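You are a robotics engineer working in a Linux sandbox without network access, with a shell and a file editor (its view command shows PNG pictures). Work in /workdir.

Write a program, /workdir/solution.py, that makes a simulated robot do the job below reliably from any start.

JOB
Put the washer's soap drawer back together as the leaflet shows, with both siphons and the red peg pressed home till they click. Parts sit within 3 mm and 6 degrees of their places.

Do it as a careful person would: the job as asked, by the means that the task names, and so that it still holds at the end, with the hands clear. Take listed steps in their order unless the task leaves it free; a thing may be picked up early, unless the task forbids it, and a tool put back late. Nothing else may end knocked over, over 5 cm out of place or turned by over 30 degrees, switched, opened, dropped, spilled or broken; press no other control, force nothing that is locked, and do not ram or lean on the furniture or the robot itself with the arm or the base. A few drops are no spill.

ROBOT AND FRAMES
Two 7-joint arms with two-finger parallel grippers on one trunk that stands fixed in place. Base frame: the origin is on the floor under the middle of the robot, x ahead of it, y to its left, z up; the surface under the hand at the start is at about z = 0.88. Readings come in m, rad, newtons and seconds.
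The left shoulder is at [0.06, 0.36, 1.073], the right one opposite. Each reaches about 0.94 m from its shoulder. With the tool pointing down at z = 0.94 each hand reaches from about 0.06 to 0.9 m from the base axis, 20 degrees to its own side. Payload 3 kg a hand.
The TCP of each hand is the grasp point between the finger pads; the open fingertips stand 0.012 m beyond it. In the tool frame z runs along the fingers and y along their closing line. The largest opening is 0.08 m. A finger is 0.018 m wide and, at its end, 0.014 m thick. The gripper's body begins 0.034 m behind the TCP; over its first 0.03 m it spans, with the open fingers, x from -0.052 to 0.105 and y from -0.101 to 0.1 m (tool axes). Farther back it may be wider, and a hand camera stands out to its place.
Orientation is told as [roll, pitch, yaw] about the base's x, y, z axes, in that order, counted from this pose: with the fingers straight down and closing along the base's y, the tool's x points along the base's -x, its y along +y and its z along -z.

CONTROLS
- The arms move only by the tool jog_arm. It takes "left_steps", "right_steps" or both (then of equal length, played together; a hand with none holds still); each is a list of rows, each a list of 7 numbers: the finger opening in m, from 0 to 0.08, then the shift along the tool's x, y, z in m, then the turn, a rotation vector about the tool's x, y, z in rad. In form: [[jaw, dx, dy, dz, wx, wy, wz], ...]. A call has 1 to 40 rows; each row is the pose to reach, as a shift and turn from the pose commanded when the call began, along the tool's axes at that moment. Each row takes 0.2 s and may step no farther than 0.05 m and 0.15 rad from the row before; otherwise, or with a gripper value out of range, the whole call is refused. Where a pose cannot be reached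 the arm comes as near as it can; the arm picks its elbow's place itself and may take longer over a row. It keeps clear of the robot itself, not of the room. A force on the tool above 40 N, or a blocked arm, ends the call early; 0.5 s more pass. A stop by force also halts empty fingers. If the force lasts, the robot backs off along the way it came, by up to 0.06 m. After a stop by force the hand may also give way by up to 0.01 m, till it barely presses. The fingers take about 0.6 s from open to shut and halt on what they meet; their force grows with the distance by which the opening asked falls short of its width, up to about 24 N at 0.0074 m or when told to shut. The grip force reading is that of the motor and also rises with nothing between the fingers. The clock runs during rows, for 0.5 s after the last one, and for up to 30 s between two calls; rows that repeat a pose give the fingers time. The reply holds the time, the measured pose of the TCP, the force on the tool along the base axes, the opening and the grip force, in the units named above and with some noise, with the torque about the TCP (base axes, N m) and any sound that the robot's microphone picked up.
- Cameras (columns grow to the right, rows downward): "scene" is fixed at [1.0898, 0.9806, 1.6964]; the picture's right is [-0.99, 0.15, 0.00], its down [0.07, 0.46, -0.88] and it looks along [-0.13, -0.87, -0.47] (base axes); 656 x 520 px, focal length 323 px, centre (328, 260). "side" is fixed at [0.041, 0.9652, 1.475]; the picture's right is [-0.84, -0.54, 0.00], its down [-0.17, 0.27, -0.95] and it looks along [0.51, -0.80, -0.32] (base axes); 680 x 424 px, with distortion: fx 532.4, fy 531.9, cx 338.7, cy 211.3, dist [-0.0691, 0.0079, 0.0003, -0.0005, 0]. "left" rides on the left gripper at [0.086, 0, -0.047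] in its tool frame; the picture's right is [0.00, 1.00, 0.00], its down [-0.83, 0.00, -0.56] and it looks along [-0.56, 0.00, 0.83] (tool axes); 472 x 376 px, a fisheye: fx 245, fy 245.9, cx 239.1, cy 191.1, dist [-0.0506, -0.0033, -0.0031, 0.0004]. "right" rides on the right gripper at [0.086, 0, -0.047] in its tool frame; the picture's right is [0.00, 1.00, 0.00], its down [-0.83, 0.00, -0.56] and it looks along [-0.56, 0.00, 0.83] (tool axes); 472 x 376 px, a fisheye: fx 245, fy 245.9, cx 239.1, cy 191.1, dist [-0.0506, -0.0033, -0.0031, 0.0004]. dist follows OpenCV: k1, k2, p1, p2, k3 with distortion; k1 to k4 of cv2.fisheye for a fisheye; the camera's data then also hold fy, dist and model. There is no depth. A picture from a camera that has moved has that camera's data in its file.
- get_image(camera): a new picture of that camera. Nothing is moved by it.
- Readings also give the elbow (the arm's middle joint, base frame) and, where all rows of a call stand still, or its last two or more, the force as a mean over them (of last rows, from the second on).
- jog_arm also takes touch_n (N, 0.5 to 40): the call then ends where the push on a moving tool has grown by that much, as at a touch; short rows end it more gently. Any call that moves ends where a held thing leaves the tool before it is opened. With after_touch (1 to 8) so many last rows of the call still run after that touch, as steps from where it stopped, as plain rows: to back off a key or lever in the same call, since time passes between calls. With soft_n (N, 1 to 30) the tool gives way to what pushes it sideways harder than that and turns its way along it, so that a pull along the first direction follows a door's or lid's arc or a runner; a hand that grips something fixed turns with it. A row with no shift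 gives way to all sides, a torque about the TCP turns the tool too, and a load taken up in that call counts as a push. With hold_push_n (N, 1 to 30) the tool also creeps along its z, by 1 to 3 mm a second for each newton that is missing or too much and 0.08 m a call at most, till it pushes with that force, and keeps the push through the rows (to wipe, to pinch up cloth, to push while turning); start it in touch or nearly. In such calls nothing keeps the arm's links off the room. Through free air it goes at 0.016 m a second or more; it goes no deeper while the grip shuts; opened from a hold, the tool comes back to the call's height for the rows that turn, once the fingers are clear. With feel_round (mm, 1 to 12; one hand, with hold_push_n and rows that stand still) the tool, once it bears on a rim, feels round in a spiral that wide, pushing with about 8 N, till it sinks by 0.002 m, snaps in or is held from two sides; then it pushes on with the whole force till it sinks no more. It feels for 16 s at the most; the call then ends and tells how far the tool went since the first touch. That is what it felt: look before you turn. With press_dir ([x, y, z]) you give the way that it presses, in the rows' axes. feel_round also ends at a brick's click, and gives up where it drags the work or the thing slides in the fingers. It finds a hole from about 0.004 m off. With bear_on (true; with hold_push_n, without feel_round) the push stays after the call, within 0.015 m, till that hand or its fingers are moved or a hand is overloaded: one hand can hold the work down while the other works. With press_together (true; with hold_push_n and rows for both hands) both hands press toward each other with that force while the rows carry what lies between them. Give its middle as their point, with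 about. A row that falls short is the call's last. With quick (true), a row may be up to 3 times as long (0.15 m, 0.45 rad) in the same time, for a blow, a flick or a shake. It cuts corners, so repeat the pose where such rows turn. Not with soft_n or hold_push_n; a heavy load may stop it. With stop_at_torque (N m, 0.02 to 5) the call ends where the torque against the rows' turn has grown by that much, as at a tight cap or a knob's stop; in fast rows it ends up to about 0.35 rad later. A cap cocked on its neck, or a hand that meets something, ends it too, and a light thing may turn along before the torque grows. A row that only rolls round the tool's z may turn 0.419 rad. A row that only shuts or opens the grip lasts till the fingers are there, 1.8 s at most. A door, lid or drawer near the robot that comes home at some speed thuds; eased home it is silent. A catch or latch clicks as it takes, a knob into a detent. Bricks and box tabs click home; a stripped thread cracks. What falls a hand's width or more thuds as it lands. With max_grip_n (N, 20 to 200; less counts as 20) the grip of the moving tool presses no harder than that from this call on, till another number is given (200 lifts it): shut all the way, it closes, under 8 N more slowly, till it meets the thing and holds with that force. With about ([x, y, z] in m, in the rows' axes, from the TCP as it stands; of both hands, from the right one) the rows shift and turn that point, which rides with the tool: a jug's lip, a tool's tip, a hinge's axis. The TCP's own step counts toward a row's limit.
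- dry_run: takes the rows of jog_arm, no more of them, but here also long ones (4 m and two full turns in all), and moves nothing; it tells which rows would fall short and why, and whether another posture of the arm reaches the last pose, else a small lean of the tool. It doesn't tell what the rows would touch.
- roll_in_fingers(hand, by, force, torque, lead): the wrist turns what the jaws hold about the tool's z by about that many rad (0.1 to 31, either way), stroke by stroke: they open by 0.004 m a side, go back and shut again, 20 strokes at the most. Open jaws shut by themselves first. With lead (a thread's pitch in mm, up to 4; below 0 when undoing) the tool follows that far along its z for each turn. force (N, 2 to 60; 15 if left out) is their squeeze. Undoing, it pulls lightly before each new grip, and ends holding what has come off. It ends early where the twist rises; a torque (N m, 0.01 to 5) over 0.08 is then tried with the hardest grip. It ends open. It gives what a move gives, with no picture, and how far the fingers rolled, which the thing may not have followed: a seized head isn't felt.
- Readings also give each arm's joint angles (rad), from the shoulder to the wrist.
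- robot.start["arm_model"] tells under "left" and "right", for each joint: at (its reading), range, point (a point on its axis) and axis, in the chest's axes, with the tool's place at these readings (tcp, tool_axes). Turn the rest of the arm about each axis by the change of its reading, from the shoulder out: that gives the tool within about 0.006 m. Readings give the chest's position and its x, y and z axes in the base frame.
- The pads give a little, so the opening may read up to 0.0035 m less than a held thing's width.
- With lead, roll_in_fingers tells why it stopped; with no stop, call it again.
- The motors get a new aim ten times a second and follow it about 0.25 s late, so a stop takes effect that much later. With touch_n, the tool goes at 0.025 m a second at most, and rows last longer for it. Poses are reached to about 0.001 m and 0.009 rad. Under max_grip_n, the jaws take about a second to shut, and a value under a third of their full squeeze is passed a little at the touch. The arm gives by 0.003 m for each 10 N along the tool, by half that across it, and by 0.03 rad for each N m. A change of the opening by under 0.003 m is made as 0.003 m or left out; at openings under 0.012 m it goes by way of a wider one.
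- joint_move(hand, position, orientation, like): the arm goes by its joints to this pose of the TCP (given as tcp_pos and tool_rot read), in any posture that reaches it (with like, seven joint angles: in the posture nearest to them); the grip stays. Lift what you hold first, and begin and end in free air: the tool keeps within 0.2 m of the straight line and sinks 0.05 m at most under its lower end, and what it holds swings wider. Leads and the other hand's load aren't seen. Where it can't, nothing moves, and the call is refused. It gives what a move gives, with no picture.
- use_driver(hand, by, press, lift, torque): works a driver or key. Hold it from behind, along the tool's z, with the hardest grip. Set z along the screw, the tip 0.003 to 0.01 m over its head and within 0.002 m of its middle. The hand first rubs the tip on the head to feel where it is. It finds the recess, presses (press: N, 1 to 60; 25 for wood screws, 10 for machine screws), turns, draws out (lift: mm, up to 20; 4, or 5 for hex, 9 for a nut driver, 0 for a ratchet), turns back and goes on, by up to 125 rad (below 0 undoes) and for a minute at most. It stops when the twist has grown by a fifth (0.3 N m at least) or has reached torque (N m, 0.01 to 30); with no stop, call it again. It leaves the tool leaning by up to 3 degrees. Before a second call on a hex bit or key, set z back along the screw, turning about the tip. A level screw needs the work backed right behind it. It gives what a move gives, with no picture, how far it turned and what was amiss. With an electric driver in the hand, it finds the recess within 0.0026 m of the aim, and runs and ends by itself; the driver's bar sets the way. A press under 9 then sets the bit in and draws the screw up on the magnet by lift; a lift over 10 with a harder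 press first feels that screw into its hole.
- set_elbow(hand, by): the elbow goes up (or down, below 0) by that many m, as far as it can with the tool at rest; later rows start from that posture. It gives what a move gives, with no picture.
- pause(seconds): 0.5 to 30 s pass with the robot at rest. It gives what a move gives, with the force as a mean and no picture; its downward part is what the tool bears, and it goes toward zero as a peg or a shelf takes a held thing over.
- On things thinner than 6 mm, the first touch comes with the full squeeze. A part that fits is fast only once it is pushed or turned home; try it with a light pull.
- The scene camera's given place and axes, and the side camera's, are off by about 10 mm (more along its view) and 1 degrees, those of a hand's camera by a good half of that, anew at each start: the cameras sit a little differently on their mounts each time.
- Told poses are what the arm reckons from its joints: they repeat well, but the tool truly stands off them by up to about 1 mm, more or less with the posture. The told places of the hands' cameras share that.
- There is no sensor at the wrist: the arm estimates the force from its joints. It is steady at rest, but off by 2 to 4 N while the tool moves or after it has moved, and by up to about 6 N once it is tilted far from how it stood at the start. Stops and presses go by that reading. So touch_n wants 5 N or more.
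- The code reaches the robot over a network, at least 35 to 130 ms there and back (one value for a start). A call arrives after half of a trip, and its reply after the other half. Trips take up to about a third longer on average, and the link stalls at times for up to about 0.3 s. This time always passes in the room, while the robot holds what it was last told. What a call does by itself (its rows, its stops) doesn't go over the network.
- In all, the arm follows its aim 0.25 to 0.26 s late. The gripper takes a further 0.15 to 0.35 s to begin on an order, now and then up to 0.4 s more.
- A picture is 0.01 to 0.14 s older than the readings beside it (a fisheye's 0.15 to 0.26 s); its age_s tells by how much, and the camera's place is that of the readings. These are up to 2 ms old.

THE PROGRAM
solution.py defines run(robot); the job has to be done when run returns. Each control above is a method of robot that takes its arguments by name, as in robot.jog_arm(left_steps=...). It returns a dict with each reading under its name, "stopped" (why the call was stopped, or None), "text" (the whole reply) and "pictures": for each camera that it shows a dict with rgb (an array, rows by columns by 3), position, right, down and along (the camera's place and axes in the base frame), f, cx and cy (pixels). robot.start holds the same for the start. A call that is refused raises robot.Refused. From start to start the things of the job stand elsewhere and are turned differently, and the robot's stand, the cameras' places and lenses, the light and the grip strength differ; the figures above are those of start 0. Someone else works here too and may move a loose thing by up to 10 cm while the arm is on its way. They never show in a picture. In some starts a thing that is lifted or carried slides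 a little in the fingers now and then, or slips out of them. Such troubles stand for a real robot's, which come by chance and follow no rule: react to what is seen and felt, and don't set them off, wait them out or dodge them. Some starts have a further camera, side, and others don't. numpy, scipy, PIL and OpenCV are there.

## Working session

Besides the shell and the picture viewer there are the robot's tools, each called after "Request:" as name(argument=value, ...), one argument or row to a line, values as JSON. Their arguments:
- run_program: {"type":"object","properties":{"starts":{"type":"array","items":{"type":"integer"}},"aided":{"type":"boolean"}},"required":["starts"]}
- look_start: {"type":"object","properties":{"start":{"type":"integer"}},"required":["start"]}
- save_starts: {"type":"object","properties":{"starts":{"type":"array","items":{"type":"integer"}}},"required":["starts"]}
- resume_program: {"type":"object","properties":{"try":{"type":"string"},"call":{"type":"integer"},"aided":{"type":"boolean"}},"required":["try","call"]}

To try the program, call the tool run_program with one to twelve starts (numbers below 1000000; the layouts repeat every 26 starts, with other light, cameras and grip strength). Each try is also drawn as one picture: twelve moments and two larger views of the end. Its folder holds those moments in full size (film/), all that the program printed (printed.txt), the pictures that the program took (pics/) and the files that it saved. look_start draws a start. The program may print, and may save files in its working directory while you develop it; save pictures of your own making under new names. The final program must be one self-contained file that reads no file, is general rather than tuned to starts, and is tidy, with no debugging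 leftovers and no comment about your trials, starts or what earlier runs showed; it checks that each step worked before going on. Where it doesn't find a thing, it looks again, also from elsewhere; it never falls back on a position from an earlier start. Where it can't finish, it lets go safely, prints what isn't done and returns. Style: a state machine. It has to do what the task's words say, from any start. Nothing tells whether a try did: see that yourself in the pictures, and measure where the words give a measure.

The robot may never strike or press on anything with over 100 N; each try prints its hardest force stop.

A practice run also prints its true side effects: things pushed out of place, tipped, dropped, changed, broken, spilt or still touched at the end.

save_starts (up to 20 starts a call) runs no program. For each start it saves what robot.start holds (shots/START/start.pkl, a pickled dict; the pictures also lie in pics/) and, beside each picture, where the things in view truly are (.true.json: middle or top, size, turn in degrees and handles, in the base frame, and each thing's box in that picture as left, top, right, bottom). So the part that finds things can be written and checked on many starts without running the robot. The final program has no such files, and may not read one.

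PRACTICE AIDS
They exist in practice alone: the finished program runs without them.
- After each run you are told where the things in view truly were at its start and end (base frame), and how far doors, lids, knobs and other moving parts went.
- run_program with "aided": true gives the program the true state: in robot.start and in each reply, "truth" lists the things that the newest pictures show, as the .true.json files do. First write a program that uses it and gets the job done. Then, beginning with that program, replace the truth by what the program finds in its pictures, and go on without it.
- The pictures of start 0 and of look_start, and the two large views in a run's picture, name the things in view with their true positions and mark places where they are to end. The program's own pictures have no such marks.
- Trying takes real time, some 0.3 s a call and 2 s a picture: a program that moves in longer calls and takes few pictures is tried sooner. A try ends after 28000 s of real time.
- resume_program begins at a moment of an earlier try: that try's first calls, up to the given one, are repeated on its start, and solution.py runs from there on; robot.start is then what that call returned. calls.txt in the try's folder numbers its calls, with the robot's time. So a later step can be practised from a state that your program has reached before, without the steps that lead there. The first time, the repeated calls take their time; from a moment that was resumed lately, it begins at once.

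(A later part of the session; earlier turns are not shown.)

View /workdir/runs/020_start65/film.png

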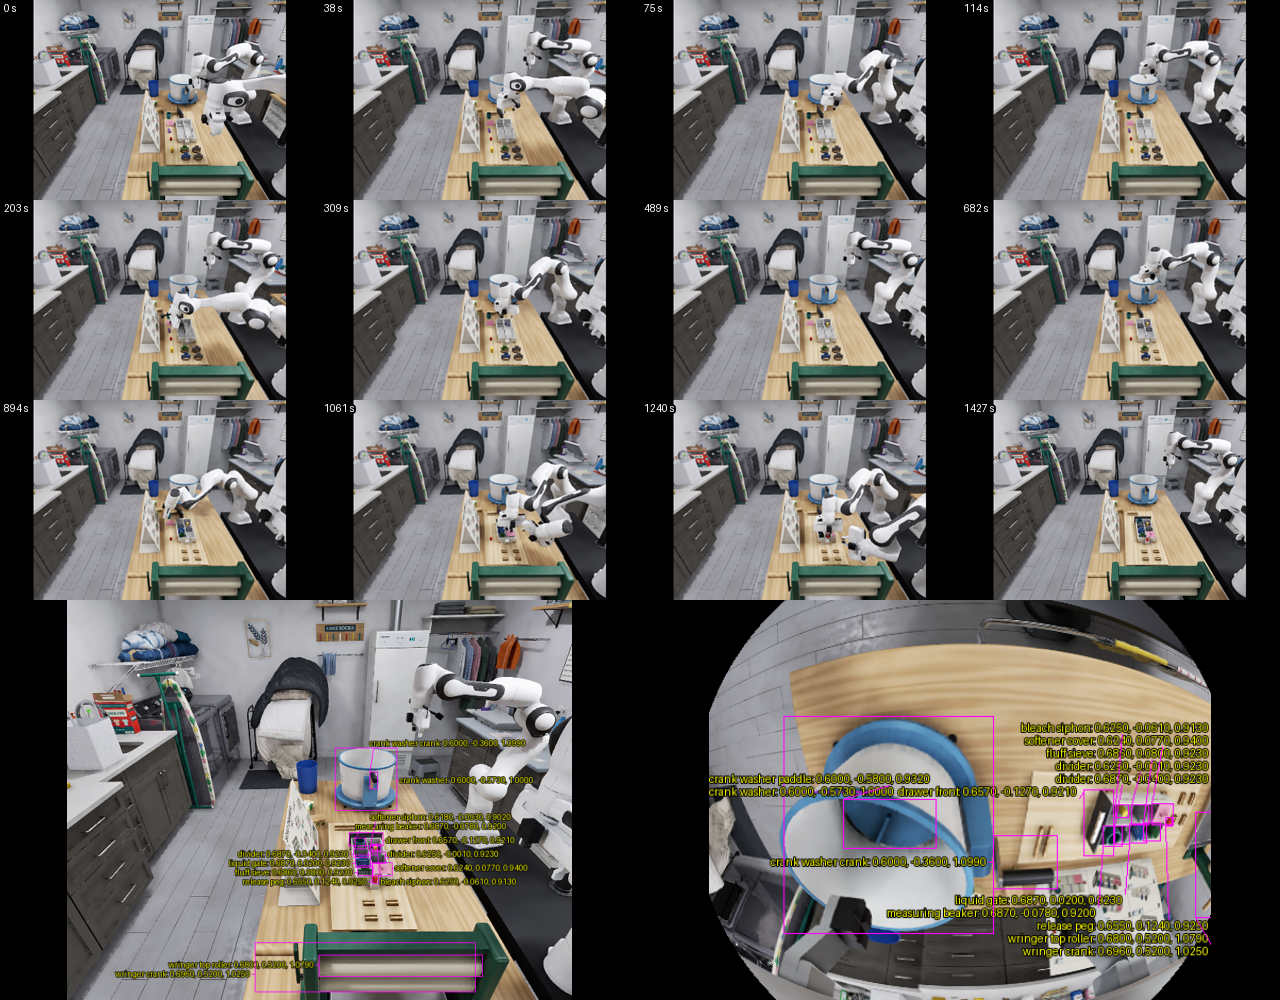

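```bash
cd /workdir && cat src/h_plan.py src/i_move.py
```

```text
# ---------------------------------------------------------------------------
# Planning: grasps, passes from hand to hand, and places to look from
# ---------------------------------------------------------------------------

APPROACH, LIFT, ABOVE_HOVER, SPARE = 55 * MM, 60 * MM, 35 * MM, 4 * MM
TIGHT = (30 * MM, 20 * MM)
PASS_COST, FETCH_COST = 2.0, 10.0
Stance = namedtuple("Stance", "cost hand tool joints grasp spare lift", defaults=(None, None, LIFT))


def least_gap(boxes, lines, fixed, need):
    """The least gap of the boxes along lines of poses (n, steps, 4, 4); it stops looking where that is under `need`."""
    gaps = np.full(len(lines), 0.012)
    frames = np.broadcast_to(boxes.frames, (len(lines),) + boxes.frames.shape[-3:])
    for k, first in itertools.product(range(lines.shape[1]), range(0, len(lines), 2000)):
        some = first + np.nonzero(gaps[first:first + 2000] >= need)[0]
        gaps[some] = np.minimum(gaps[some], Boxes(frames[some], boxes.halves).at(lines[some, k]).gap(fixed, 0.012))
    return gaps


def crowding(gaps, need):
    return np.where(gaps >= need, np.maximum(1 - gaps / (6 * MM), 0), np.inf)


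def lean(tools):
    return 1 + tools[..., 2, 2]


def at_rest(axes, kind):
    """The nearest ways (n, 3, 3) for a part to lie or stand level."""
    up = axes[:, 2]
    nearest = np.sign(up) * (np.abs(up) == np.abs(up).max(1, keepdims=True))
    if kind.round:
        nearest = np.where(np.abs(up[:, 2:]) > 0.71, nearest, unit(up * (1, 1, 0)))
    across = np.cross(nearest, up)
    return axes @ turn(unit(across) * np.arcsin(size(across))[:, None])


class Planner:
    def __init__(self, rig, scene):
        self.rig, self.scene = rig, scene
        self.rng = np.random.default_rng(0)
        self.parked = {hand: Boxes.join([]) for hand in HANDS}
        self.partners, self.shunned = {}, []

    def postures(self, hand, lines, fixed):
        """For lines of poses, the best posture to begin each in, and its cost (inf where there is none).

        Where things stand in the way of nearly all the usual postures, the elbow is swung about.
        """
        if not len(lines):
            return np.zeros((0, 7)), np.zeros(0)
        arm = self.rig.arms[hand]
        starts, ok = arm.postures_for(lines[:, 0], int(np.clip(1500 // len(lines), 4, 30)))
        joints, costs, blocked = self._best_postures(hand, lines, fixed, starts, ok)
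        if np.isfinite(costs).sum() < 10 and blocked.any():
            some = np.nonzero(blocked)[0][:80]
            joints[some], costs[some], _ = self._best_postures(hand, lines[some], fixed, *arm.swung(lines[some, 0], joints[some]))
        return joints, costs

    def _best_postures(self, hand, lines, fixed, starts, ok):
        arm, costs, reach = self.rig.arms[hand], np.full(ok.shape, np.inf), ok.copy()
        if ok.any():
            path, through = arm.follow(lines[np.nonzero(ok)[0]], starts[ok])
            gaps = np.full(len(path), -1.0)
            gaps[through] = Space(arm, None, fixed).limb_gap(path[through][:, [0, len(lines[0]) // 2, -1]]).min(1, initial=1)
            costs[ok], reach[ok] = 0.25 * arm.strain(path).max(1) + crowding(gaps / 3, MM / 3), through
        best = np.arange(len(lines)), (np.minimum(costs, 99) - reach + 0.02 * size(starts - self.rig.joints(hand))).argmin(1)
        return starts[best], costs[best], reach[best] & np.isinf(costs[best])

    def stances(self, hand, lines, costs, fixed, grasps=None, spares=None, most=900):
        """The cheapest lines that the arm can follow, as stances with their index. What has failed before costs more."""
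        for stance in self.shunned:
            if stance.hand == hand:
                costs = costs + 0.7 * np.exp(-size(difference(stance.tool, lines[:, 0]) * (25, 25, 25, 2, 2, 2)) ** 2)
        some = np.argsort(costs)[:min(most, np.isfinite(costs).sum())]
        joints, effort = self.postures(hand, lines[some], fixed)
        found = [(Stance(costs[k] + e, hand, lines[k, 0], q, grasps and grasps[k], None if spares is None else spares[k]), k)
                 for k, q, e in zip(some, joints, effort) if np.isfinite(e)]
        return sorted(found, key=lambda pair: pair[0].cost)

    def _round_about(self, part, hand):
        return Boxes.join([self.scene.things(part), self.parked[OTHER[hand]]])

    @staticmethod
    def spun(kind, grasps):
        """Each grasp in each of the part's like turns, and which grasp each of these came from."""
        spin, index = np.divmod(np.arange(len(kind.spins) * len(grasps.costs)), len(grasps.costs))
        return Grasps(kind.spins[spin] @ grasps.tools[index], grasps.widths[index], grasps.costs[index]), index

    @staticmethod
    def _pick_lines(tools, approach, lift):
        return np.stack([backed(tools, share * approach) for share in (1, 0.55, 0.22, 0)]
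                        + [raised(tools, share * lift) for share in (0.33, 0.67, 1)], 1)

    def picks(self, part, t, grasps, approach=APPROACH, lift=LIFT):
        """Ways to take a part that rests at pose t with these grasps, with the index of their grasp."""
        tools, things = t @ grasps.tools, self.scene.things(part)
        lines = self._pick_lines(tools, approach, lift)
        costs, spares = np.full(len(tools), np.inf), np.zeros(len(tools))
        for spare, extra in ((2.5 * MM, 1.0), (4.5 * MM, 0.4), (8 * MM, 0.0)):
            some = np.nonzero(np.isfinite(costs) | (extra == 1.0))[0]
            gaps = least_gap(grasps[some].hands(spare), lines[some][:, [3, 2, 1, 0, 4, 5, 6]], things, 0.7 * MM)
            trial = crowding(gaps, 0.7 * MM) + extra
            better = some[trial < costs[some]]
            costs[better], spares[better] = trial[trial < costs[some]], spare
        costs += grasps.costs + 0.8 * lean(tools)
        found = [(stance._replace(lift=lift), k) for hand in HANDS
                 for stance, k in self.stances(hand, lines[:, [0, 1, 3, 5, 6]], costs, self._round_about(part, hand), grasps, spares)]
        return sorted(found, key=lambda pair: pair[0].cost)

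    def tweaked(self, part, grasps):
        """For a part in a tight corner: the grasps that most nearly fit, shifted and slanted a little in many ways."""
        lines = self._pick_lines(part.pose @ grasps.tools, *TIGHT)
        gaps = least_gap(grasps.hands(2.5 * MM), lines, self.scene.things(part), -0.012)
        some, tip = np.repeat(np.argsort(-gaps)[:40], 200), pose(10 * MM * EZ)
        tweaks = self.rng.uniform((-6, 0, -5, -8, -8, -8), (6, 0, 1, 8, 8, 8), (len(some), 6)) * np.repeat((MM, DEG), 3)
        tools = grasps.tools[some] @ tip @ nudge(tweaks) @ inverse(tip)
        local = apply(inverse(tools), part.shape.filling) / MM
        between = np.sum((np.abs(local[..., 0]) < 8) & (np.abs(local[..., 2] - 1) < 10), 1)
        tweaked = Grasps(tools, grasps.widths[some] + 3 * MM, UNSURE + 30 / (between + 1))
        return tweaked[between > 2].fitting(part.shape)

    def placings(self, part, grasps, hands, need=0.7 * MM):
        """Ways to bring a part to its seat with these grasps and that much room for the hand, with the index of their grasp."""
        grasps, index = self.spun(part.kind, grasps)
        tools = self.scene.goal(part) @ grasps.tools
        keep = (lean(tools) < 0.6) & (grasps.costs < UNSURE)
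        grasps, index, tools = grasps[keep], index[keep], tools[keep]
        heights = np.linspace(part.hover + ABOVE_HOVER, part.release, 6)
        lines = np.stack([raised(tools, up) for up in heights] + [backed(raised(tools, part.release), back)
                                                                  for back in (15 * MM, 30 * MM, APPROACH)], 1)
        gaps = least_gap(grasps.hands(SPARE), lines[:, [5, 4, 6, 3, 7, 2, 8, 1, 0]], self.scene.things(part), need)
        costs = crowding(gaps, need) + grasps.costs + 2.5 * lean(tools)
        return [(stance, index[k]) for hand in hands
                for stance, k in self.stances(hand, lines[:, [0, 2, 4, 5, 8]], costs, self._round_about(part, hand), grasps)]

    def pairings(self, kind, held, grasps):
        """The cost of each of these grasps (as spun) for a second hand, while the first one holds the part."""
        fixed = Boxes.join([held.hands(SPARE).at(backed(held.tools, back)) for back in (0, 20 * MM)] + [held.hands(0).at(held.tools)])
        costs = np.full(len(grasps.costs), np.inf)
        facing = grasps.tools[:, :3, 2] @ held.tools[:3, 2]
        bodies = [Boxes.join([PALM, LENS])]
        some = np.nonzero((facing < 0.75) & (grasps.costs < UNSURE))[0]
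        lines = np.stack([backed(grasps.tools[some], back) for back in (0, 15 * MM, 35 * MM)], 1)
        wide = least_gap(bodies[0].grown(8 * MM), lines[:, :1], fixed, 0)
        some, lines, wide = some[wide >= 0], lines[wide >= 0], wide[wide >= 0]
        gaps = np.minimum(least_gap(grasps[some].hands(6 * MM), lines, fixed, 2.5 * MM),
                          least_gap(grasps[some].hands(-MM), lines[:, :1], fixed, 2.5 * MM))
        costs[some] = 1.5 * crowding(gaps, 2.5 * MM) + 0.5 * crowding(wide / 2, 0) + 0.6 * np.maximum(facing[some] + 0.3, 0)
        return costs

    def onward(self, part, passes):
        """For each hand, what it costs to get from each grasp to the seat with at most so many passes."""
        kind = part.kind
        tables = {hand: np.full(len(kind.grasps.costs), np.inf) for hand in HANDS}
        for stance, k in self.placings(part, kind.grasps, HANDS):
            tables[stance.hand][k] = min(tables[stance.hand][k], stance.cost)
        yield tables
        grasps, before = self.spun(kind, kind.grasps)[0], dict.fromkeys(HANDS, np.inf)
        for _ in range(passes):
            news = {hand: np.where(tables[hand] < before[hand], tables[hand], np.inf) for hand in HANDS}
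            before, tables = tables, dict(tables)
            for hand in HANDS:
                table = news[OTHER[hand]]
                for _ in range(6):
                    k = table.argmin()
                    if np.isinf(table[k]):
                        break
                    if (kind, k) not in self.partners:
                        self.partners[kind, k] = self.pairings(kind, kind.grasps[k], grasps).reshape(len(kind.spins), -1).min(0)
                    through = before[OTHER[hand]][k] + PASS_COST + self.partners[kind, k] + kind.grasps.costs
                    tables[hand] = np.minimum(tables[hand], through)
                    alike = size(difference(kind.grasps.tools[k], kind.grasps.tools) * (40, 40, 40, 1, 1, 1))
                    table += 1.5 * np.exp(-alike ** 2)
                    table[k] = np.inf
            yield tables

    def pick_plans(self, part):
        """Ways to take the part, the best first. Those that lead no farther than to a free place cost much more.

        Where the room is tight, a shorter way in and a shorter lift will do.
        """
        grasps, index = self.spun(part.kind, part.kind.grasps)
        downward = lean(part.pose @ grasps.tools) < 1.02
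        grasps, index = grasps[downward], index[downward]
        picks, plans = self.picks(part, part.pose, grasps), []
        if len(picks) < 10 or picks[0][0].cost > UNSURE:
            picks += [(stance._replace(cost=stance.cost + 1), k) for stance, k in self.picks(part, part.pose, grasps, *TIGHT)]
        if not picks:
            return [stance for stance, _ in self.picks(part, part.pose, self.tweaked(part, grasps), *TIGHT)]
        fetch = FETCH_COST + 2 * part.setbacks
        for passes, tables in enumerate(self.onward(part, 3)):
            plans = sorted((stance._replace(cost=stance.cost + min(tables[stance.hand][index[k]], fetch)) for stance, k in picks),
                           key=lambda plan: plan.cost)
            if plans[0].cost < min(stance.cost for stance, _ in picks) + (passes + 1) * (PASS_COST + 1):
                break
        return plans

    def place_plans(self, part):
        held = Grasps(part.grasp.tools[None], np.array([part.grasp.widths]), np.zeros(1))
        return [stance for stance, _ in self.placings(part, held, [part.holder], -0.8 * MM)]

    def pass_plans(self, part):
        """Pairs of stances, the giver's and the taker's, for passing the part to the other hand."""
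        taker = OTHER[part.holder]
        grasps, index = self.spun(part.kind, part.kind.grasps)
        pairing = self.pairings(part.kind, part.grasp, grasps)
        for tables in self.onward(part, 2):
            costs = pairing + tables[taker][index]
            for _ in range(6):
                k = costs.argmin()
                if np.isinf(costs[k]):
                    break
                yield from self._meetings(part, grasps[k])[:2]
                costs += 0.7 * np.exp(-size(difference(grasps.tools[k], grasps.tools)[:, 3:]) ** 2)
                costs[k] = np.inf

    def _inward(self, places):
        """How far in from the border of the workplace these places are, seen from above."""
        local = apply(inverse(self.scene.bench @ WORKPLACE.frames[0]), places)
        return np.min(WORKPLACE.halves[0, :2] - np.abs(local[:, :2]), 1)

    def _meetings(self, part, grasp):
        giver, taker, things = part.holder, OTHER[part.holder], self.scene.things(part)
        count = 8000
        places = self.rng.uniform((0.36, -0.25, TABLE_TOP + 0.06), (0.72, 0.25, TABLE_TOP + 0.42), (count, 3))
        poses = pose(places, Rotation.random(count, random_state=self.rng).as_matrix())
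        tools = {giver: poses @ part.grasp.tools, taker: poses @ grasp.tools}
        across = (tools["right"][:, 1, 2] - tools["left"][:, 1, 2])
        costs = 5 * (places[:, 2] - TABLE_TOP) + 6 * np.maximum(0.12 - BODY.solid.at(self.scene.drawer).distance(
            places * (1, 1, 0) + BOARD_TOP * EZ).min(1), 0) + 0.3 * (lean(tools[giver]) + lean(tools[taker])) - 0.5 * across
        costs += 12 * np.maximum(0.17 - self._inward(places), 0)
        costs[(self._inward(places) < 0.08) | (across < 0.3) | (np.maximum(lean(tools[giver]), lean(tools[taker])) > 1.35)] = np.inf
        lines = {giver: np.stack([tools[giver], backed(tools[giver], APPROACH)], 1),
                 taker: np.stack([backed(tools[taker], APPROACH), tools[taker]], 1)}
        for hand in HANDS:
            some = np.isfinite(costs)
            costs[some] += crowding(least_gap(hand_boxes(0.05).grown(6 * MM), lines[hand][some], things, 6 * MM), 6 * MM)
        takers = {k: stance for stance, k in self.stances(taker, lines[taker], costs, things, most=400)}
        costs = np.array([takers[k].cost if k in takers else np.inf for k in range(count)])
        pairs = []
        for stance, k in self.stances(giver, lines[giver], costs, things)[:20]:
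            giving, taking = [self.rig.arms[s.hand].boxes(s.joints) for s in (stance, takers[k])]
            if giving.gap(taking, 0.06) > 0.04:
                pairs.append((stance, takers[k]._replace(grasp=grasp, spare=6 * MM)))
        return pairs

    def press_plans(self, part):
        """Stances from which the shut fingertips come down on top of a part that stands in its seat."""
        top = self.scene.goal(part) @ pose(part.shape.points[:, 2].max() * EZ)
        leans = pose(axes=turn(np.array([0, 0.25, -0.25])[:, None] * EY) @ TOOL_DOWN)
        tools = backed((top @ spins(24)[:, None] @ leans).reshape(-1, 4, 4), 12 * MM)
        lines = np.stack([raised(tools, up) for up in (APPROACH, 30 * MM, 12 * MM, 0)], 1)
        costs = crowding(least_gap(hand_boxes(0), lines, self.scene.things(part), MM), MM) + 20 * lean(tools)
        return sorted((stance._replace(cost=stance.cost + 0.1 * size(stance.joints - self.rig.joints(hand))) for hand in HANDS
                       for stance, _ in self.stances(hand, lines, costs, self._round_about(part, hand))), key=lambda stance: stance.cost)

    def put_down_plans(self, part):
        """Stances over free places on the bench; from there the hand goes straight down.

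        If it is sure how the part will come to rest, places from which it is easily got to its seat come first.
        """
        hand, count, things, hold = part.holder, 6000, self.scene.things(part), part.grasp.tools
        axes = turn(self.rng.normal(size=(count, 3)) * (0.3, 0.3, 0)) @ turn(self.rng.uniform(-3.2, 3.2, (count, 1)) * EZ) @ TOOL_DOWN
        level = at_rest(axes @ hold[:3, :3].T, part.kind)
        axes[::2] = level[::2] @ hold[:3, :3]
        tools = pose(self.rng.uniform((0.36, -0.35, 0), (0.9, 0.35, 0), (count, 3)), axes)
        off_board = Boxes.spanning([BOARD]).grown(EZ).at(self.scene.bench).distance(tools[:, :3, 3] + BOARD_TOP * EZ)[:, 0]
        ground = np.where(off_board < 0, BOARD_TOP, TABLE_TOP)
        tools[:, 2, 3] = ground + 2 * MM - self.scene.hand(hand).at(tools).corners()[..., 2].min(1)
        poses, inward = tools @ inverse(hold), self._inward(tools[:, :3, 3])
        fall = part.shape.solid.at(poses).corners()[..., 2].min(1) - ground
        upright = Boxes(*[array[things.corners().reshape(-1, 8, 3)[..., 2].max(1) > BOARD_TOP + 3 * MM]
                          for array in (things.frames, things.halves)])
        lines = np.stack([raised(tools, LIFT), raised(tools, 30 * MM), tools], 1)
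        costs = (60 * fall + lean(tools) + 2 * size(tools[:, :2, 3] - (0.5, 0)) + 60 * np.maximum(0.12 - inward, 0)
                 + 25 * np.maximum(0.11 - upright.distance(tools[:, :3, 3]).min(1), 0) + 20 * np.maximum(0.06 - np.abs(off_board), 0)
                 + 2 * size(turn_vector(level.transpose(0, 2, 1) @ poses[:, :3, :3])))
        for fixed, need in ((upright, 8 * MM), (things, MM)):
            costs[(least_gap(self.scene.hand(hand), lines, fixed, need) < need) | (inward < 0.05)] = np.inf
        plans = []
        for stance, k in self.stances(hand, lines, costs, self._round_about(part, hand)):
            if len(plans) < 10 and all(size((stance.tool - other.tool)[:2, 3]) > 0.05 for other, _ in plans):
                plans.append((stance, raised(pose(poses[k, :3, 3], level[k]), 2 * MM - fall[k])))
        if part.grasp.costs < UNSURE:
            *_, tables = self.onward(part, 2)
            plans.sort(key=lambda plan: plan[0].cost + self._prospect(part, plan[1], tables))
        return [stance for stance, _ in plans]

    def _prospect(self, part, t, tables):
        """What it would cost to get the part to its seat from resting at pose t."""
        grasps, index = self.spun(part.kind, part.kind.grasps)
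        useful = (lean(t @ grasps.tools) < 0.6) & np.isfinite(np.minimum(*tables.values()))[index]
        return min([stance.cost + tables[stance.hand][index[useful][k]] for stance, k in self.picks(part, t, grasps[useful])]
                   + [2 * FETCH_COST])

    def watch_plans(self, part):
        """Stances from which the free hand's camera sees the part over its seat, across the view of the holding hand's."""
        holder, scene, rig = part.holder, self.scene, self.rig
        tool, limb = rig.tool(holder), scene.limb(holder)
        drop = part.release - part.hover - ABOVE_HOVER
        fixed = Boxes.join([scene.things(), scene.hand(holder).grown(10 * MM).at(backed(raised(tool, drop), APPROACH))]
                           + [limb.grown(12 * MM).at(pose(share * drop * EZ)) for share in (-0.3, 0.4, 1)])
        points = apply(raised(scene.held_pose(part), -ABOVE_HOVER / 2), part.shape.filling[:20])
        own = unit((spot(tool, CAMERA[:3, 3]) - points.mean(0)) * (1, 1, 0))

        def merit(ways, _):
            return -2.5 * np.abs(ways @ own) - 2 * np.abs(ways[:, 2] - 0.5)

        return (self.viewpoints(OTHER[holder], points, 0.17, merit, fixed=fixed)
                or self.viewpoints(OTHER[holder], points, 0.25, merit, fixed=fixed))

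    def viewpoints(self, hand, points, distance, merit, without=None, fixed=None):
        """Stances from which the camera sees the points from about that far; merit rates directions and tool poses."""
        count, aim, rng = 2500, points.mean(0), self.rng
        fixed = fixed or Boxes.join([self.scene.things(), self.scene.unknown, self.scene.limb(OTHER[hand])])
        screens = Boxes.join([self.scene.things(without), hand_boxes(self.rig.opening(OTHER[hand])).at(self.rig.tool(OTHER[hand]))])
        axes = turn(rng.normal(size=(count, 3)) * (0.45, 0.45, 0)) @ turn(rng.uniform(-3.2, 3.2, (count, 1)) * EZ) @ TOOL_DOWN
        rays = unit(rng.uniform((-0.45, -0.5, 1), (0.45, 0.1, 1), (count, 3)))
        ranges = distance * rng.uniform(0.85, 1.6, count)
        tools = pose(aim - (axes @ apply(CAMERA, rays * ranges[:, None])[..., None])[..., 0], axes)
        eyes = spot(tools, CAMERA[:3, 3])
        costs = 2 * np.abs(ranges / distance - 1) + 0.5 * lean(tools) + size(rays - (0, -0.2, 1)) - merit(unit(eyes - aim), tools)
        costs += crowding(least_gap(self.scene.hand(hand).grown(4 * MM), tools[:, None], fixed, 9 * MM), 9 * MM)
        some = np.argsort(costs)[:min(500, np.isfinite(costs).sum())]
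        toward = (eyes[some, None] - points).reshape(-1, 3)
        hidden = screens.depth(np.tile(points, (len(some), 1)), unit(toward)) < size(toward)
        return [stance for stance, _ in self.stances(hand, tools[some, None], costs[some] + 5 * hidden.reshape(
            len(some), len(points)).mean(1), fixed, most=120)]


# ---------------------------------------------------------------------------
# Taking the hands from place to place
# ---------------------------------------------------------------------------

SIDE = {"left": 1, "right": -1}
TOUCH = 8


def from_above(ways, least):
    return -4 * np.maximum(least - ways[:, 2], 0)


class Mover:
    def __init__(self, rig, scene, planner):
        self.rig, self.scene, self.planner = rig, scene, planner
        self.homes, self.latest = {}, []
        for hand in HANDS:
            tool = pose((0.40, 0.44 * SIDE[hand], 1.3), TOOL_DOWN)
            joints = planner.postures(hand, tool[None, None], Boxes.join([]))[0][0]
            self.homes[hand] = Stance(0, hand, tool, joints)
            planner.parked[hand] = Boxes.join([rig.arms[hand].boxes(joints), hand_boxes(WIDE_OPEN).at(tool)])

    def surroundings(self, hand):
        return Boxes.join([self.scene.things(), self.scene.unknown, self.scene.limb(OTHER[hand])])

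    def go(self, stances, tries=6):
        """Takes the first of the stances that a free way leads to, and keeps high on the way. Returns it, or None."""
        for stance in stances[:tries]:
            hand, boxes = stance.hand, self.scene.hand(stance.hand)
            lowest = boxes.at(np.array([self.rig.tool(hand), stance.tool])).corners()[..., 2].min()
            floor = Boxes.spanning([(250, 1500, -1000, 1000, 0, min(lowest, BOARD_TOP + 0.09) / MM - 15)])
            way = Space(self.rig.arms[hand], boxes, Boxes.join([self.surroundings(hand), floor])).way(self.rig.joints(hand), stance.joints)
            self.latest = [stance]
            if way is not None and self.rig.swing(hand, way, stance.tool):
                return stance
        return None

    def is_parked(self, hand):
        return self.rig.near(hand, self.homes[hand].tool, 0.01)

    def park(self, hand):
        """Takes an arm to its place of rest. Where it is hemmed in, it backs off first, or the other arm makes way."""
        other = OTHER[hand]
        for attempt in range(5):
            if self.is_parked(hand) or self.go([self.homes[hand]]):
                return
            if attempt != 1 or self.is_parked(other) or not self.go([self.homes[other]]):
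                self.withdraw(hand, np.inf)
        raise Setback(f"there is no free way to park the {hand} arm")

    def withdraw(self, hand, room=12 * MM):
        """Takes a hand that has less than that much room out by the straight way with the most."""
        tool, boxes, fixed = self.rig.tool(hand), self.scene.hand(hand), self.surroundings(hand)
        if boxes.at(tool).gap(fixed) > room:
            return
        ways = unit(np.array([EZ, EZ - tool[:3, 2], -tool[:3, 2], EZ + SIDE[hand] * EY]))
        lines = shifted(tool, ways[:, None] * np.array([4, 10, 20, 35, 60])[:, None] * MM)
        through = self.rig.arms[hand].follow(lines, np.tile(self.rig.joints(hand), (len(ways), 1)))[1]
        gaps = boxes.at(lines).gap(fixed, 0.012)
        merits = gaps.min(1) + 0.2 * gaps.mean(1) + 0.005 * through + 0.0001 * SIDE[hand] * ways[:, 1]
        self.rig.line(hand, lines[merits.argmax(), -1], 4 * MM, touch_n=15)

    def look_at(self, hand, points, distance, merit, without=None):
        """A picture of the points from a place that merit rates well, or None if the hand gets to none."""
        if self.go(self.planner.viewpoints(hand, points, distance, merit, without)):
            return self.scene.look(hand)
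        return None

    def look_round(self, points, distance, count, liking=None, without=None):
        """Pictures of the points from different sides, by the hand that is nearer or else by the other."""
        aim, ways = points.mean(0), []

        def merit(directions, _):
            news = np.min([size(directions - way) for way in ways] + [np.full(len(directions), 0.9)], 0)
            return 2.5 * news + from_above(directions, 0.7) + (liking(directions) if liking else 0)

        for hand in sorted(HANDS, key=lambda h: -SIDE[h] * aim[1]):
            if len(ways) < count and not self.scene.load(hand):
                self.park(OTHER[hand])
                self.rig.grip(hand, WIDE_OPEN)
                while len(ways) < count:
                    view = self.look_at(hand, points, distance, merit, without)
                    if view is None:
                        break
                    ways.append(unit(view.eye - aim))
```

```bash
cd /workdir && cat src/e_arm.py src/f_rig.py; cat dev/t_blk.py
```

```text
# ---------------------------------------------------------------------------
# The arms: kinematics and ways that keep clear of things
# ---------------------------------------------------------------------------

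class Arm:
    """One arm's kinematics. Joint angles are (..., 7) arrays."""

    EASY = np.array([0.0, 0.2, 0.0, 1.7, 0.0, 1.2, -0.785])
    STRAIN = np.array([0.25, 0.25, 0.45, 0.15, 0.12, 0.15, 0.04])

    def __init__(self, start, hand):
        model = start["arm_model"][hand]
        chest = pose(start["chest position"], np.array(start["chest axes"]).T)
        self.at = np.array(model["at"])
        self.points = apply(chest, np.array(model["point"]))
        self.axes = unit(np.array(model["axis"])) @ chest[:3, :3].T
        x, _, z = np.array(model["tool_axes"])
        self.tool_at = chest @ pose(model["tcp"], axes_from(z, x))
        self.low, self.high = np.array(model["range"]).T + np.array([[0.06], [-0.06]])
        self.low[[1, 3]], self.high[[3, 5]] = (-1.0, 0.58), (2.75, 2.5)
        self.skew = np.cross(np.eye(3), self.axes[:, None])
        self.limbs = self._limbs()
        self._gather_postures()

    def _limbs(self):
        """Boxes round the upper arm, elbow, forearm and wrist, with the joint that moves each."""
        shoulder, upper, elbow, wrist, flange = self.points[[1, 2, 3, 4, 6]]
        along = self.axes[4] * np.sign(self.axes[4] @ (wrist - elbow))
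        up = -self.tool_at[:3, 2]
        limbs = [(2, upper, upper - shoulder, self.axes[3], [(-62, 62, -70, 70, -320, 40)]),
                 (3, elbow, along, self.axes[3], [(-140, 58, -115, 115, -58, 125)]),
                 (4, wrist, along, self.axes[5], [(-58, 58, -58, 70, -265, -140), (-40, 40, 35, 118, -200, 0), (-53, 53, 10, 131, -55, 53)]),
                 (5, wrist, up, self.axes[5], [(-50, 50, -58, 48, -52, 50), (44, 133, -52, 52, -52, 84)])]
        return [(joint, Boxes.spanning(spans).at(pose(origin, axes_from(z, np.cross(y, z)))))
                for joint, origin, z, y, spans in limbs]

    def _gather_postures(self):
        """A stock of postures over the bench, from which the search for joint angles begins."""
        rng = np.random.default_rng(0)
        q = self.EASY + rng.normal(size=(120000, 7)) * (0.7, 0.6, 0.6, 0.6, 1.2, 0.8, 2.0)
        q = q[np.all((q > self.low) & (q < self.high), 1)]
        tools = np.concatenate([self.tool(some) for some in np.array_split(q, 20)])
        keep = (tools[:, 0, 3] > 0.25) & (np.abs(tools[:, 2, 3] - 1.1) < 0.35) & (tools[:, 2, 2] < 0.6)
        self.postures = q[keep]
        self.index = cKDTree(self._key(tools[keep]))

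    @staticmethod
    def _key(tools):
        return np.concatenate([spot(tools, [0, 0, -0.2]), 0.25 * tools[:, :3, 2], 0.1 * tools[:, :3, 0]], 1)

    def chain(self, q):
        """How each link is displaced from where the model has it: (..., 7, 4, 4)."""
        angle = (q - self.at)[..., None, None]
        axes = np.eye(3) + np.sin(angle) * self.skew + (1 - np.cos(angle)) * (self.skew @ self.skew)
        links = pose(self.points - (axes @ self.points[..., None])[..., 0], axes)
        for k in range(1, 7):
            links[..., k, :, :] = links[..., k - 1, :, :] @ links[..., k, :, :]
        return links

    def tool(self, q):
        return self.chain(q)[..., 6, :, :] @ self.tool_at

    def boxes(self, q):
        links = self.chain(q)
        return Boxes.join([boxes.at(links[..., joint, :, :]) for joint, boxes in self.limbs])

    def strain(self, q):
        room = np.minimum(q - self.low, self.high - q)
        return (q - self.EASY) ** 2 @ self.STRAIN + np.sum(np.maximum(0.3 - room, 0) ** 2, -1) * 8

    def solve(self, goals, q, rounds=5, ease=None):
        """Joint angles for the goals (n, 4, 4) by least motion from q, and whether they get there.

        With ease, the spare joint is used to take the strain off the posture.
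        """
        q = np.array(q, float)
        for k in range(rounds + 1):
            links = self.chain(q)
            tools = links[:, 6] @ self.tool_at
            error = np.concatenate([goals[:, :3, 3] - tools[:, :3, 3],
                                    0.3 * turn_vector(goals[:, :3, :3] @ tools[:, :3, :3].transpose(0, 2, 1))], 1)
            if k == rounds:
                return q, size(error) < 0.5 * MM
            axes = (links[..., :3, :3] @ self.axes[..., None])[..., 0]
            points = (links[..., :3, :3] @ self.points[..., None])[..., 0] + links[..., :3, 3]
            slopes = np.concatenate([np.cross(axes, tools[:, None, :3, 3] - points), 0.3 * axes], 2)
            wish = np.zeros_like(q)
            if ease is not None and k < rounds - 3:
                wish = (ease * self.STRAIN * (self.EASY - q) + 0.7 * np.maximum(self.low + 0.3 - q, 0)
                        - 0.7 * np.maximum(q - self.high + 0.3, 0))
            square = slopes.transpose(0, 2, 1) @ slopes + (1e-5 + 0.02 * np.sum(error ** 2, 1))[:, None, None] * np.eye(6)
            rest = error - np.einsum("nij,ni->nj", slopes, wish)
            step = wish + (slopes @ np.linalg.solve(square, rest[..., None]))[..., 0]
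            q = np.clip(q + step / np.maximum(np.abs(step).max(1, keepdims=True) / 0.5, 1), self.low, self.high)

    def postures_for(self, goals, count):
        """Several postures for each goal, from relaxed to as they come: (n, count, 7), and which are valid."""
        seeds = self.postures[self.index.query(self._key(goals), range(1, count + 1))[1]]
        ease = np.tile(np.where(np.arange(count) < 2, 1.5, 0.05), len(goals))[:, None]
        q, ok = self.solve(np.repeat(goals, count, 0), seeds.reshape(-1, 7), 10, ease)
        return q.reshape(-1, count, 7), ok.reshape(-1, count)

    def swung(self, goals, q):
        """Postures for the goals with the elbow swung to either side of where it is in q, and which are valid."""
        swings = np.linspace(-1.6, 1.6, 17)[:, None] * np.array([-0.4, 0, 1, 0, -1, 0, 0])
        seeds = q[:, None] + swings + 0.4 * np.abs(swings[:, 2:3]) * np.eye(7)[1]
        q, ok = self.solve(np.repeat(goals, len(swings), 0), seeds.reshape(-1, 7).clip(self.low, self.high), 14)
        return q.reshape(seeds.shape), ok.reshape(seeds.shape[:2])

    def follow(self, tools, q):
        """The postures that the arm takes along lines of poses (n, steps, 4, 4) from q, and which get through."""
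        path, ok = [], np.ones(len(q), bool)
        for k in range(tools.shape[1]):
            q, there = self.solve(tools[:, k], q, 3)
            path.append(q)
            ok &= there
        return np.stack(path, 1), ok


class Space:
    """The room that one arm has among fixed boxes, with its hand as `boxes` (tool frame, with any load)."""

    LIMB_MARGIN = 6 * MM
    LIMB_ROUNDING = 35 * MM
    TRAVEL_MARGIN = 10 * MM

    def __init__(self, arm, boxes, fixed):
        self.arm, self.boxes, self.fixed = arm, boxes, fixed

    def limb_gap(self, q):
        return self.arm.boxes(q).grown(-self.LIMB_ROUNDING).gap(self.fixed, 0.07) - self.LIMB_ROUNDING - self.LIMB_MARGIN

    def gap(self, q):
        return np.minimum(self.boxes.at(self.arm.tool(q)).gap(self.fixed), self.limb_gap(q))

    def _passable(self, a, b, ends):
        """Which straight ways from postures a to b (n, 7) are free; near the ends (posture, gap) less will do."""
        ok = np.ones(len(a), bool)
        count = int(np.max(np.abs(a - b) @ (0.8, 0.8, 0.5, 0.5, 0.25, 0.25, 0.12), initial=0) / 0.025) + 3
        shares = np.linspace(0, 1, count)
        coarse = np.gcd(np.arange(count) + 6, 12)
        for some in (shares[coarse == 12], shares[coarse == 4], shares[coarse % 4 > 0]):
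            q = a[ok, None] + some[:, None] * (b - a)[ok, None]
            need = np.full(q.shape[:2], self.TRAVEL_MARGIN)
            for end, gap in ends:
                need = np.minimum(need, gap - 0.5 * MM + 0.02 * np.abs(q - end).max(-1))
            ok[ok] = np.all(self.gap(q) >= need, 1) if ok.any() else False
        return ok

    def way(self, start, goal):
        """Postures that lead from start to goal without touching anything, or None."""
        ends = [(q, float(self.gap(q))) for q in (start, goal)]
        if self._passable(start[None], goal[None], ends)[0]:
            return [start, goal]
        rng = np.random.default_rng(1)
        trees = [[[start]], [[goal]]]
        for attempt in range(4):
            share = rng.uniform(-0.15, 1.15, (60, 1)).clip(0, 1)
            vias = start + share * (goal - start) + rng.normal(size=(60, 7)) * 0.15 * attempt
            lifted = self.arm.tool(vias)
            lifted[:, :3, 3] += rng.normal(size=(60, 3)) * 0.03 + rng.uniform(0.03, 0.25, (60, 1)) * EZ
            vias = self.arm.solve(lifted, vias.clip(self.arm.low, self.arm.high))[0]
            vias = vias[self.gap(vias) > self.TRAVEL_MARGIN]
            joined = []
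            for tree in trees if len(vias) else []:
                tips = np.array([branch[-1] for branch in tree])
                nearest = (size(vias[:, None] - tips) + np.array([0.3 * len(b) for b in tree])).argmin(1)
                free = self._passable(tips[nearest], vias, ends)
                joined.append({k: tree[nearest[k]] + [vias[k]] for k in np.nonzero(free)[0]})
                tree += joined[-1].values()
            ways = [joined[0][k] + joined[1][k][-2::-1] for k in joined[0] if k in joined[1]] if joined else []
            if ways:
                return min(ways, key=lambda way: size(np.diff(way, axis=0)).sum())
        return None


# ---------------------------------------------------------------------------
# The robot's controls
# ---------------------------------------------------------------------------

class Setback(Exception):
    """A step did not go as planned; the job looks at things anew and tries again."""


class Refusal(Setback):
    pass


class Rig:
    """Moves and pictures in terms of poses.

    mount corrects where each camera sits on its hand. drift corrects where a hand truly is, as its
    last picture of the drawer showed; it holds until the arm next goes elsewhere.
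    """

    SQUEEZE = 26

    def __init__(self, robot):
        self.robot, self.reply = robot, robot.start
        self.arms = {hand: Arm(robot.start, hand) for hand in HANDS}
        self.order = {hand: WIDE_OPEN for hand in HANDS}
        self.mount = {hand: np.eye(4) for hand in HANDS}
        self.drift = {hand: np.eye(4) for hand in HANDS}
        self.sounds = ""

    def told(self, hand):
        axes = Rotation.from_euler("xyz", self.reply[hand + "_tool_rot"]).as_matrix() @ TOOL_DOWN
        return pose(self.reply[hand + "_tcp_pos"], axes)

    def tool(self, hand):
        return self.drift[hand] @ self.told(hand)

    def joints(self, hand):
        return np.array(self.reply[hand + "_joint angles"])

    def opening(self, hand):
        return self.reply[hand + "_gripper_width"]

    def force(self, hand):
        return np.array(self.reply[hand + "_contact_force"])

    def _call(self, control, **arguments):
        try:
            self.reply = control(**arguments)
        except self.robot.Refused as refusal:
            raise Refusal(f"the robot refused a move: {refusal}")
        self.sounds += str(self.reply.get("heard") or "")
        return self.reply["stopped"]

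    def rows(self, hand, steps, **options):
        """Runs rows of shifts and turns along the tool's axes. Returns why they stopped, if they did."""
        rows = [[float(self.order[hand])] + [float(value) for value in step] for step in steps]
        return self._call(self.robot.jog_arm, **{hand + "_steps": rows}, **options)

    def line(self, hand, goal, pace, within=1.2 * MM, **options):
        """Goes straight to the goal, by pace metres a row, and makes up for a shortfall. Returns why it stopped, if it did."""
        stalls = 0
        for _ in range(4):
            whole = difference(self.tool(hand), goal)
            count = max(1, math.ceil(size(whole[:3]) / pace), math.ceil(size(whole[3:]) / min(8 * pace, 0.12)))
            stopped = self.rows(hand, np.arange(1, min(count, 40) + 1)[:, None] / count * whole, **options)
            stalls += size(difference(self.tool(hand), goal)[:3]) > 0.8 * size(whole[:3])
            if stopped or self.near(hand, goal, within) or stalls > 1:
                break
        return stopped

    def slide(self, hand, goal, pace, within=1.2 * MM, **options):
        stopped = self.line(hand, goal, pace, within, **options)
        if stopped or not self.near(hand, goal, 4 * MM):
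            raise Setback(f"the {hand} hand did not get through: {stopped or 'out of reach'}")

    def push(self, hand, way, farthest, force):
        """Pushes along a direction (base axes) in small steps, till it bears that force or has gone that far."""
        start, rest = self.tool(hand), self.force(hand)
        step = np.concatenate([way @ start[:3, :3] * MM, np.zeros(3)])
        for _ in range(25):
            bearing = (rest - self.force(hand)) @ way
            if bearing > force or (self.tool(hand) - start)[:3, 3] @ way > farthest:
                return
            if self.rows(hand, np.arange(1, np.clip((force - bearing) // 3, 1, 5) + 1)[:, None] * step):
                return

    def feel_down(self, hand, force, reach):
        """Bears straight down and feels round, that far, for a way in."""
        self.rows(hand, np.zeros((3, 6)), hold_push_n=force, feel_round=reach / MM, press_dir=(-self.tool(hand)[2, :3]).tolist())

    def heard_click(self):
        """Whether something has clicked since this was last asked."""
        sounds, self.sounds = self.sounds, ""
        return "snap" in sounds or "click" in sounds

    def near(self, hand, goal, within):
        miss = difference(self.tool(hand), goal)
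        return size(miss[:3]) < within and size(miss[3:]) < 10 * within

    def grip(self, hand, opening):
        if abs(self.order[hand] - min(opening, WIDE_OPEN)) > 0.1 * MM:
            self.order[hand] = min(opening, WIDE_OPEN)
            self.rows(hand, np.zeros((1, 6)), max_grip_n=self.SQUEEZE)
            self.rest()
        return self.opening(hand)

    def rest(self):
        self._call(self.robot.pause, seconds=0.5)

    def swing(self, hand, way, goal):
        """Goes by the joints through these postures to the goal, in pieces that bend little. False if refused."""
        self.drift[hand] = np.eye(4)
        stops = []
        for a, b in zip(way, way[1:]):
            count = max(1, math.ceil(np.max(np.abs(b - a) * (1.2, 1.2, 1.2, 1.2, 1, 1, 0.4))))
            stops += [a + (b - a) * k / count for k in range(1, count + 1)]
        for q, tool in zip(stops, [*self.arms[hand].tool(np.array(stops))[:-1], goal]):
            angles = Rotation.from_matrix(tool[:3, :3] @ TOOL_DOWN).as_euler("xyz")
            try:
                stopped = self._call(self.robot.joint_move, hand=hand, position=tool[:3, 3].tolist(),
                                     orientation=angles.tolist(), like=q.tolist())
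            except Refusal:
                return False
            if stopped or not self.near(hand, tool, 6 * MM):
                raise Setback(f"the {hand} arm did not get through: {stopped or 'out of reach'}")
        return True

    def picture(self, hand):
        self.rest()
        view = View(self.robot.get_image(camera=hand)["pictures"][hand], hand)
        view.frame = self.drift[hand] @ view.told @ self.mount[hand]
        other = OTHER[hand]
        view.hides = Boxes.join([Boxes.join([fingers(self.opening(hand)), PALM]).at(self.tool(hand)),
                                 hand_boxes(self.opening(other)).at(self.tool(other)), self.arms[other].boxes(self.joints(other))])
        return view
exec(open('/workdir/dev/ov.py').read().split("if __name__")[0])
exec(open('/workdir/dev/diag.py').read().split("if __name__")[0].split('\n',1)[1])
for a in sys.argv[1:]:
    run,call=a.split(':'); call=int(call); L=runlog(run); job=restore(run,L,call); S=job.scene; rig=job.rig
    for h in HANDS:
        q=rig.joints(h); print(a,h,q,'tcp',rig.tool(h)[:3,3],'z',rig.tool(h)[:3,2],'elbow',rig.reply[h+'_elbow'],why(S,None,rig.arms[h].boxes(q),15*MM),why(S,None,S.hand(h).at(rig.tool(h)),10*MM))
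    p=[p for p in L['pics'] if p[0]<=call][-1]; print('  last picture',p[0],p[1],p[2][:3,3],p[2][:3,2])
```

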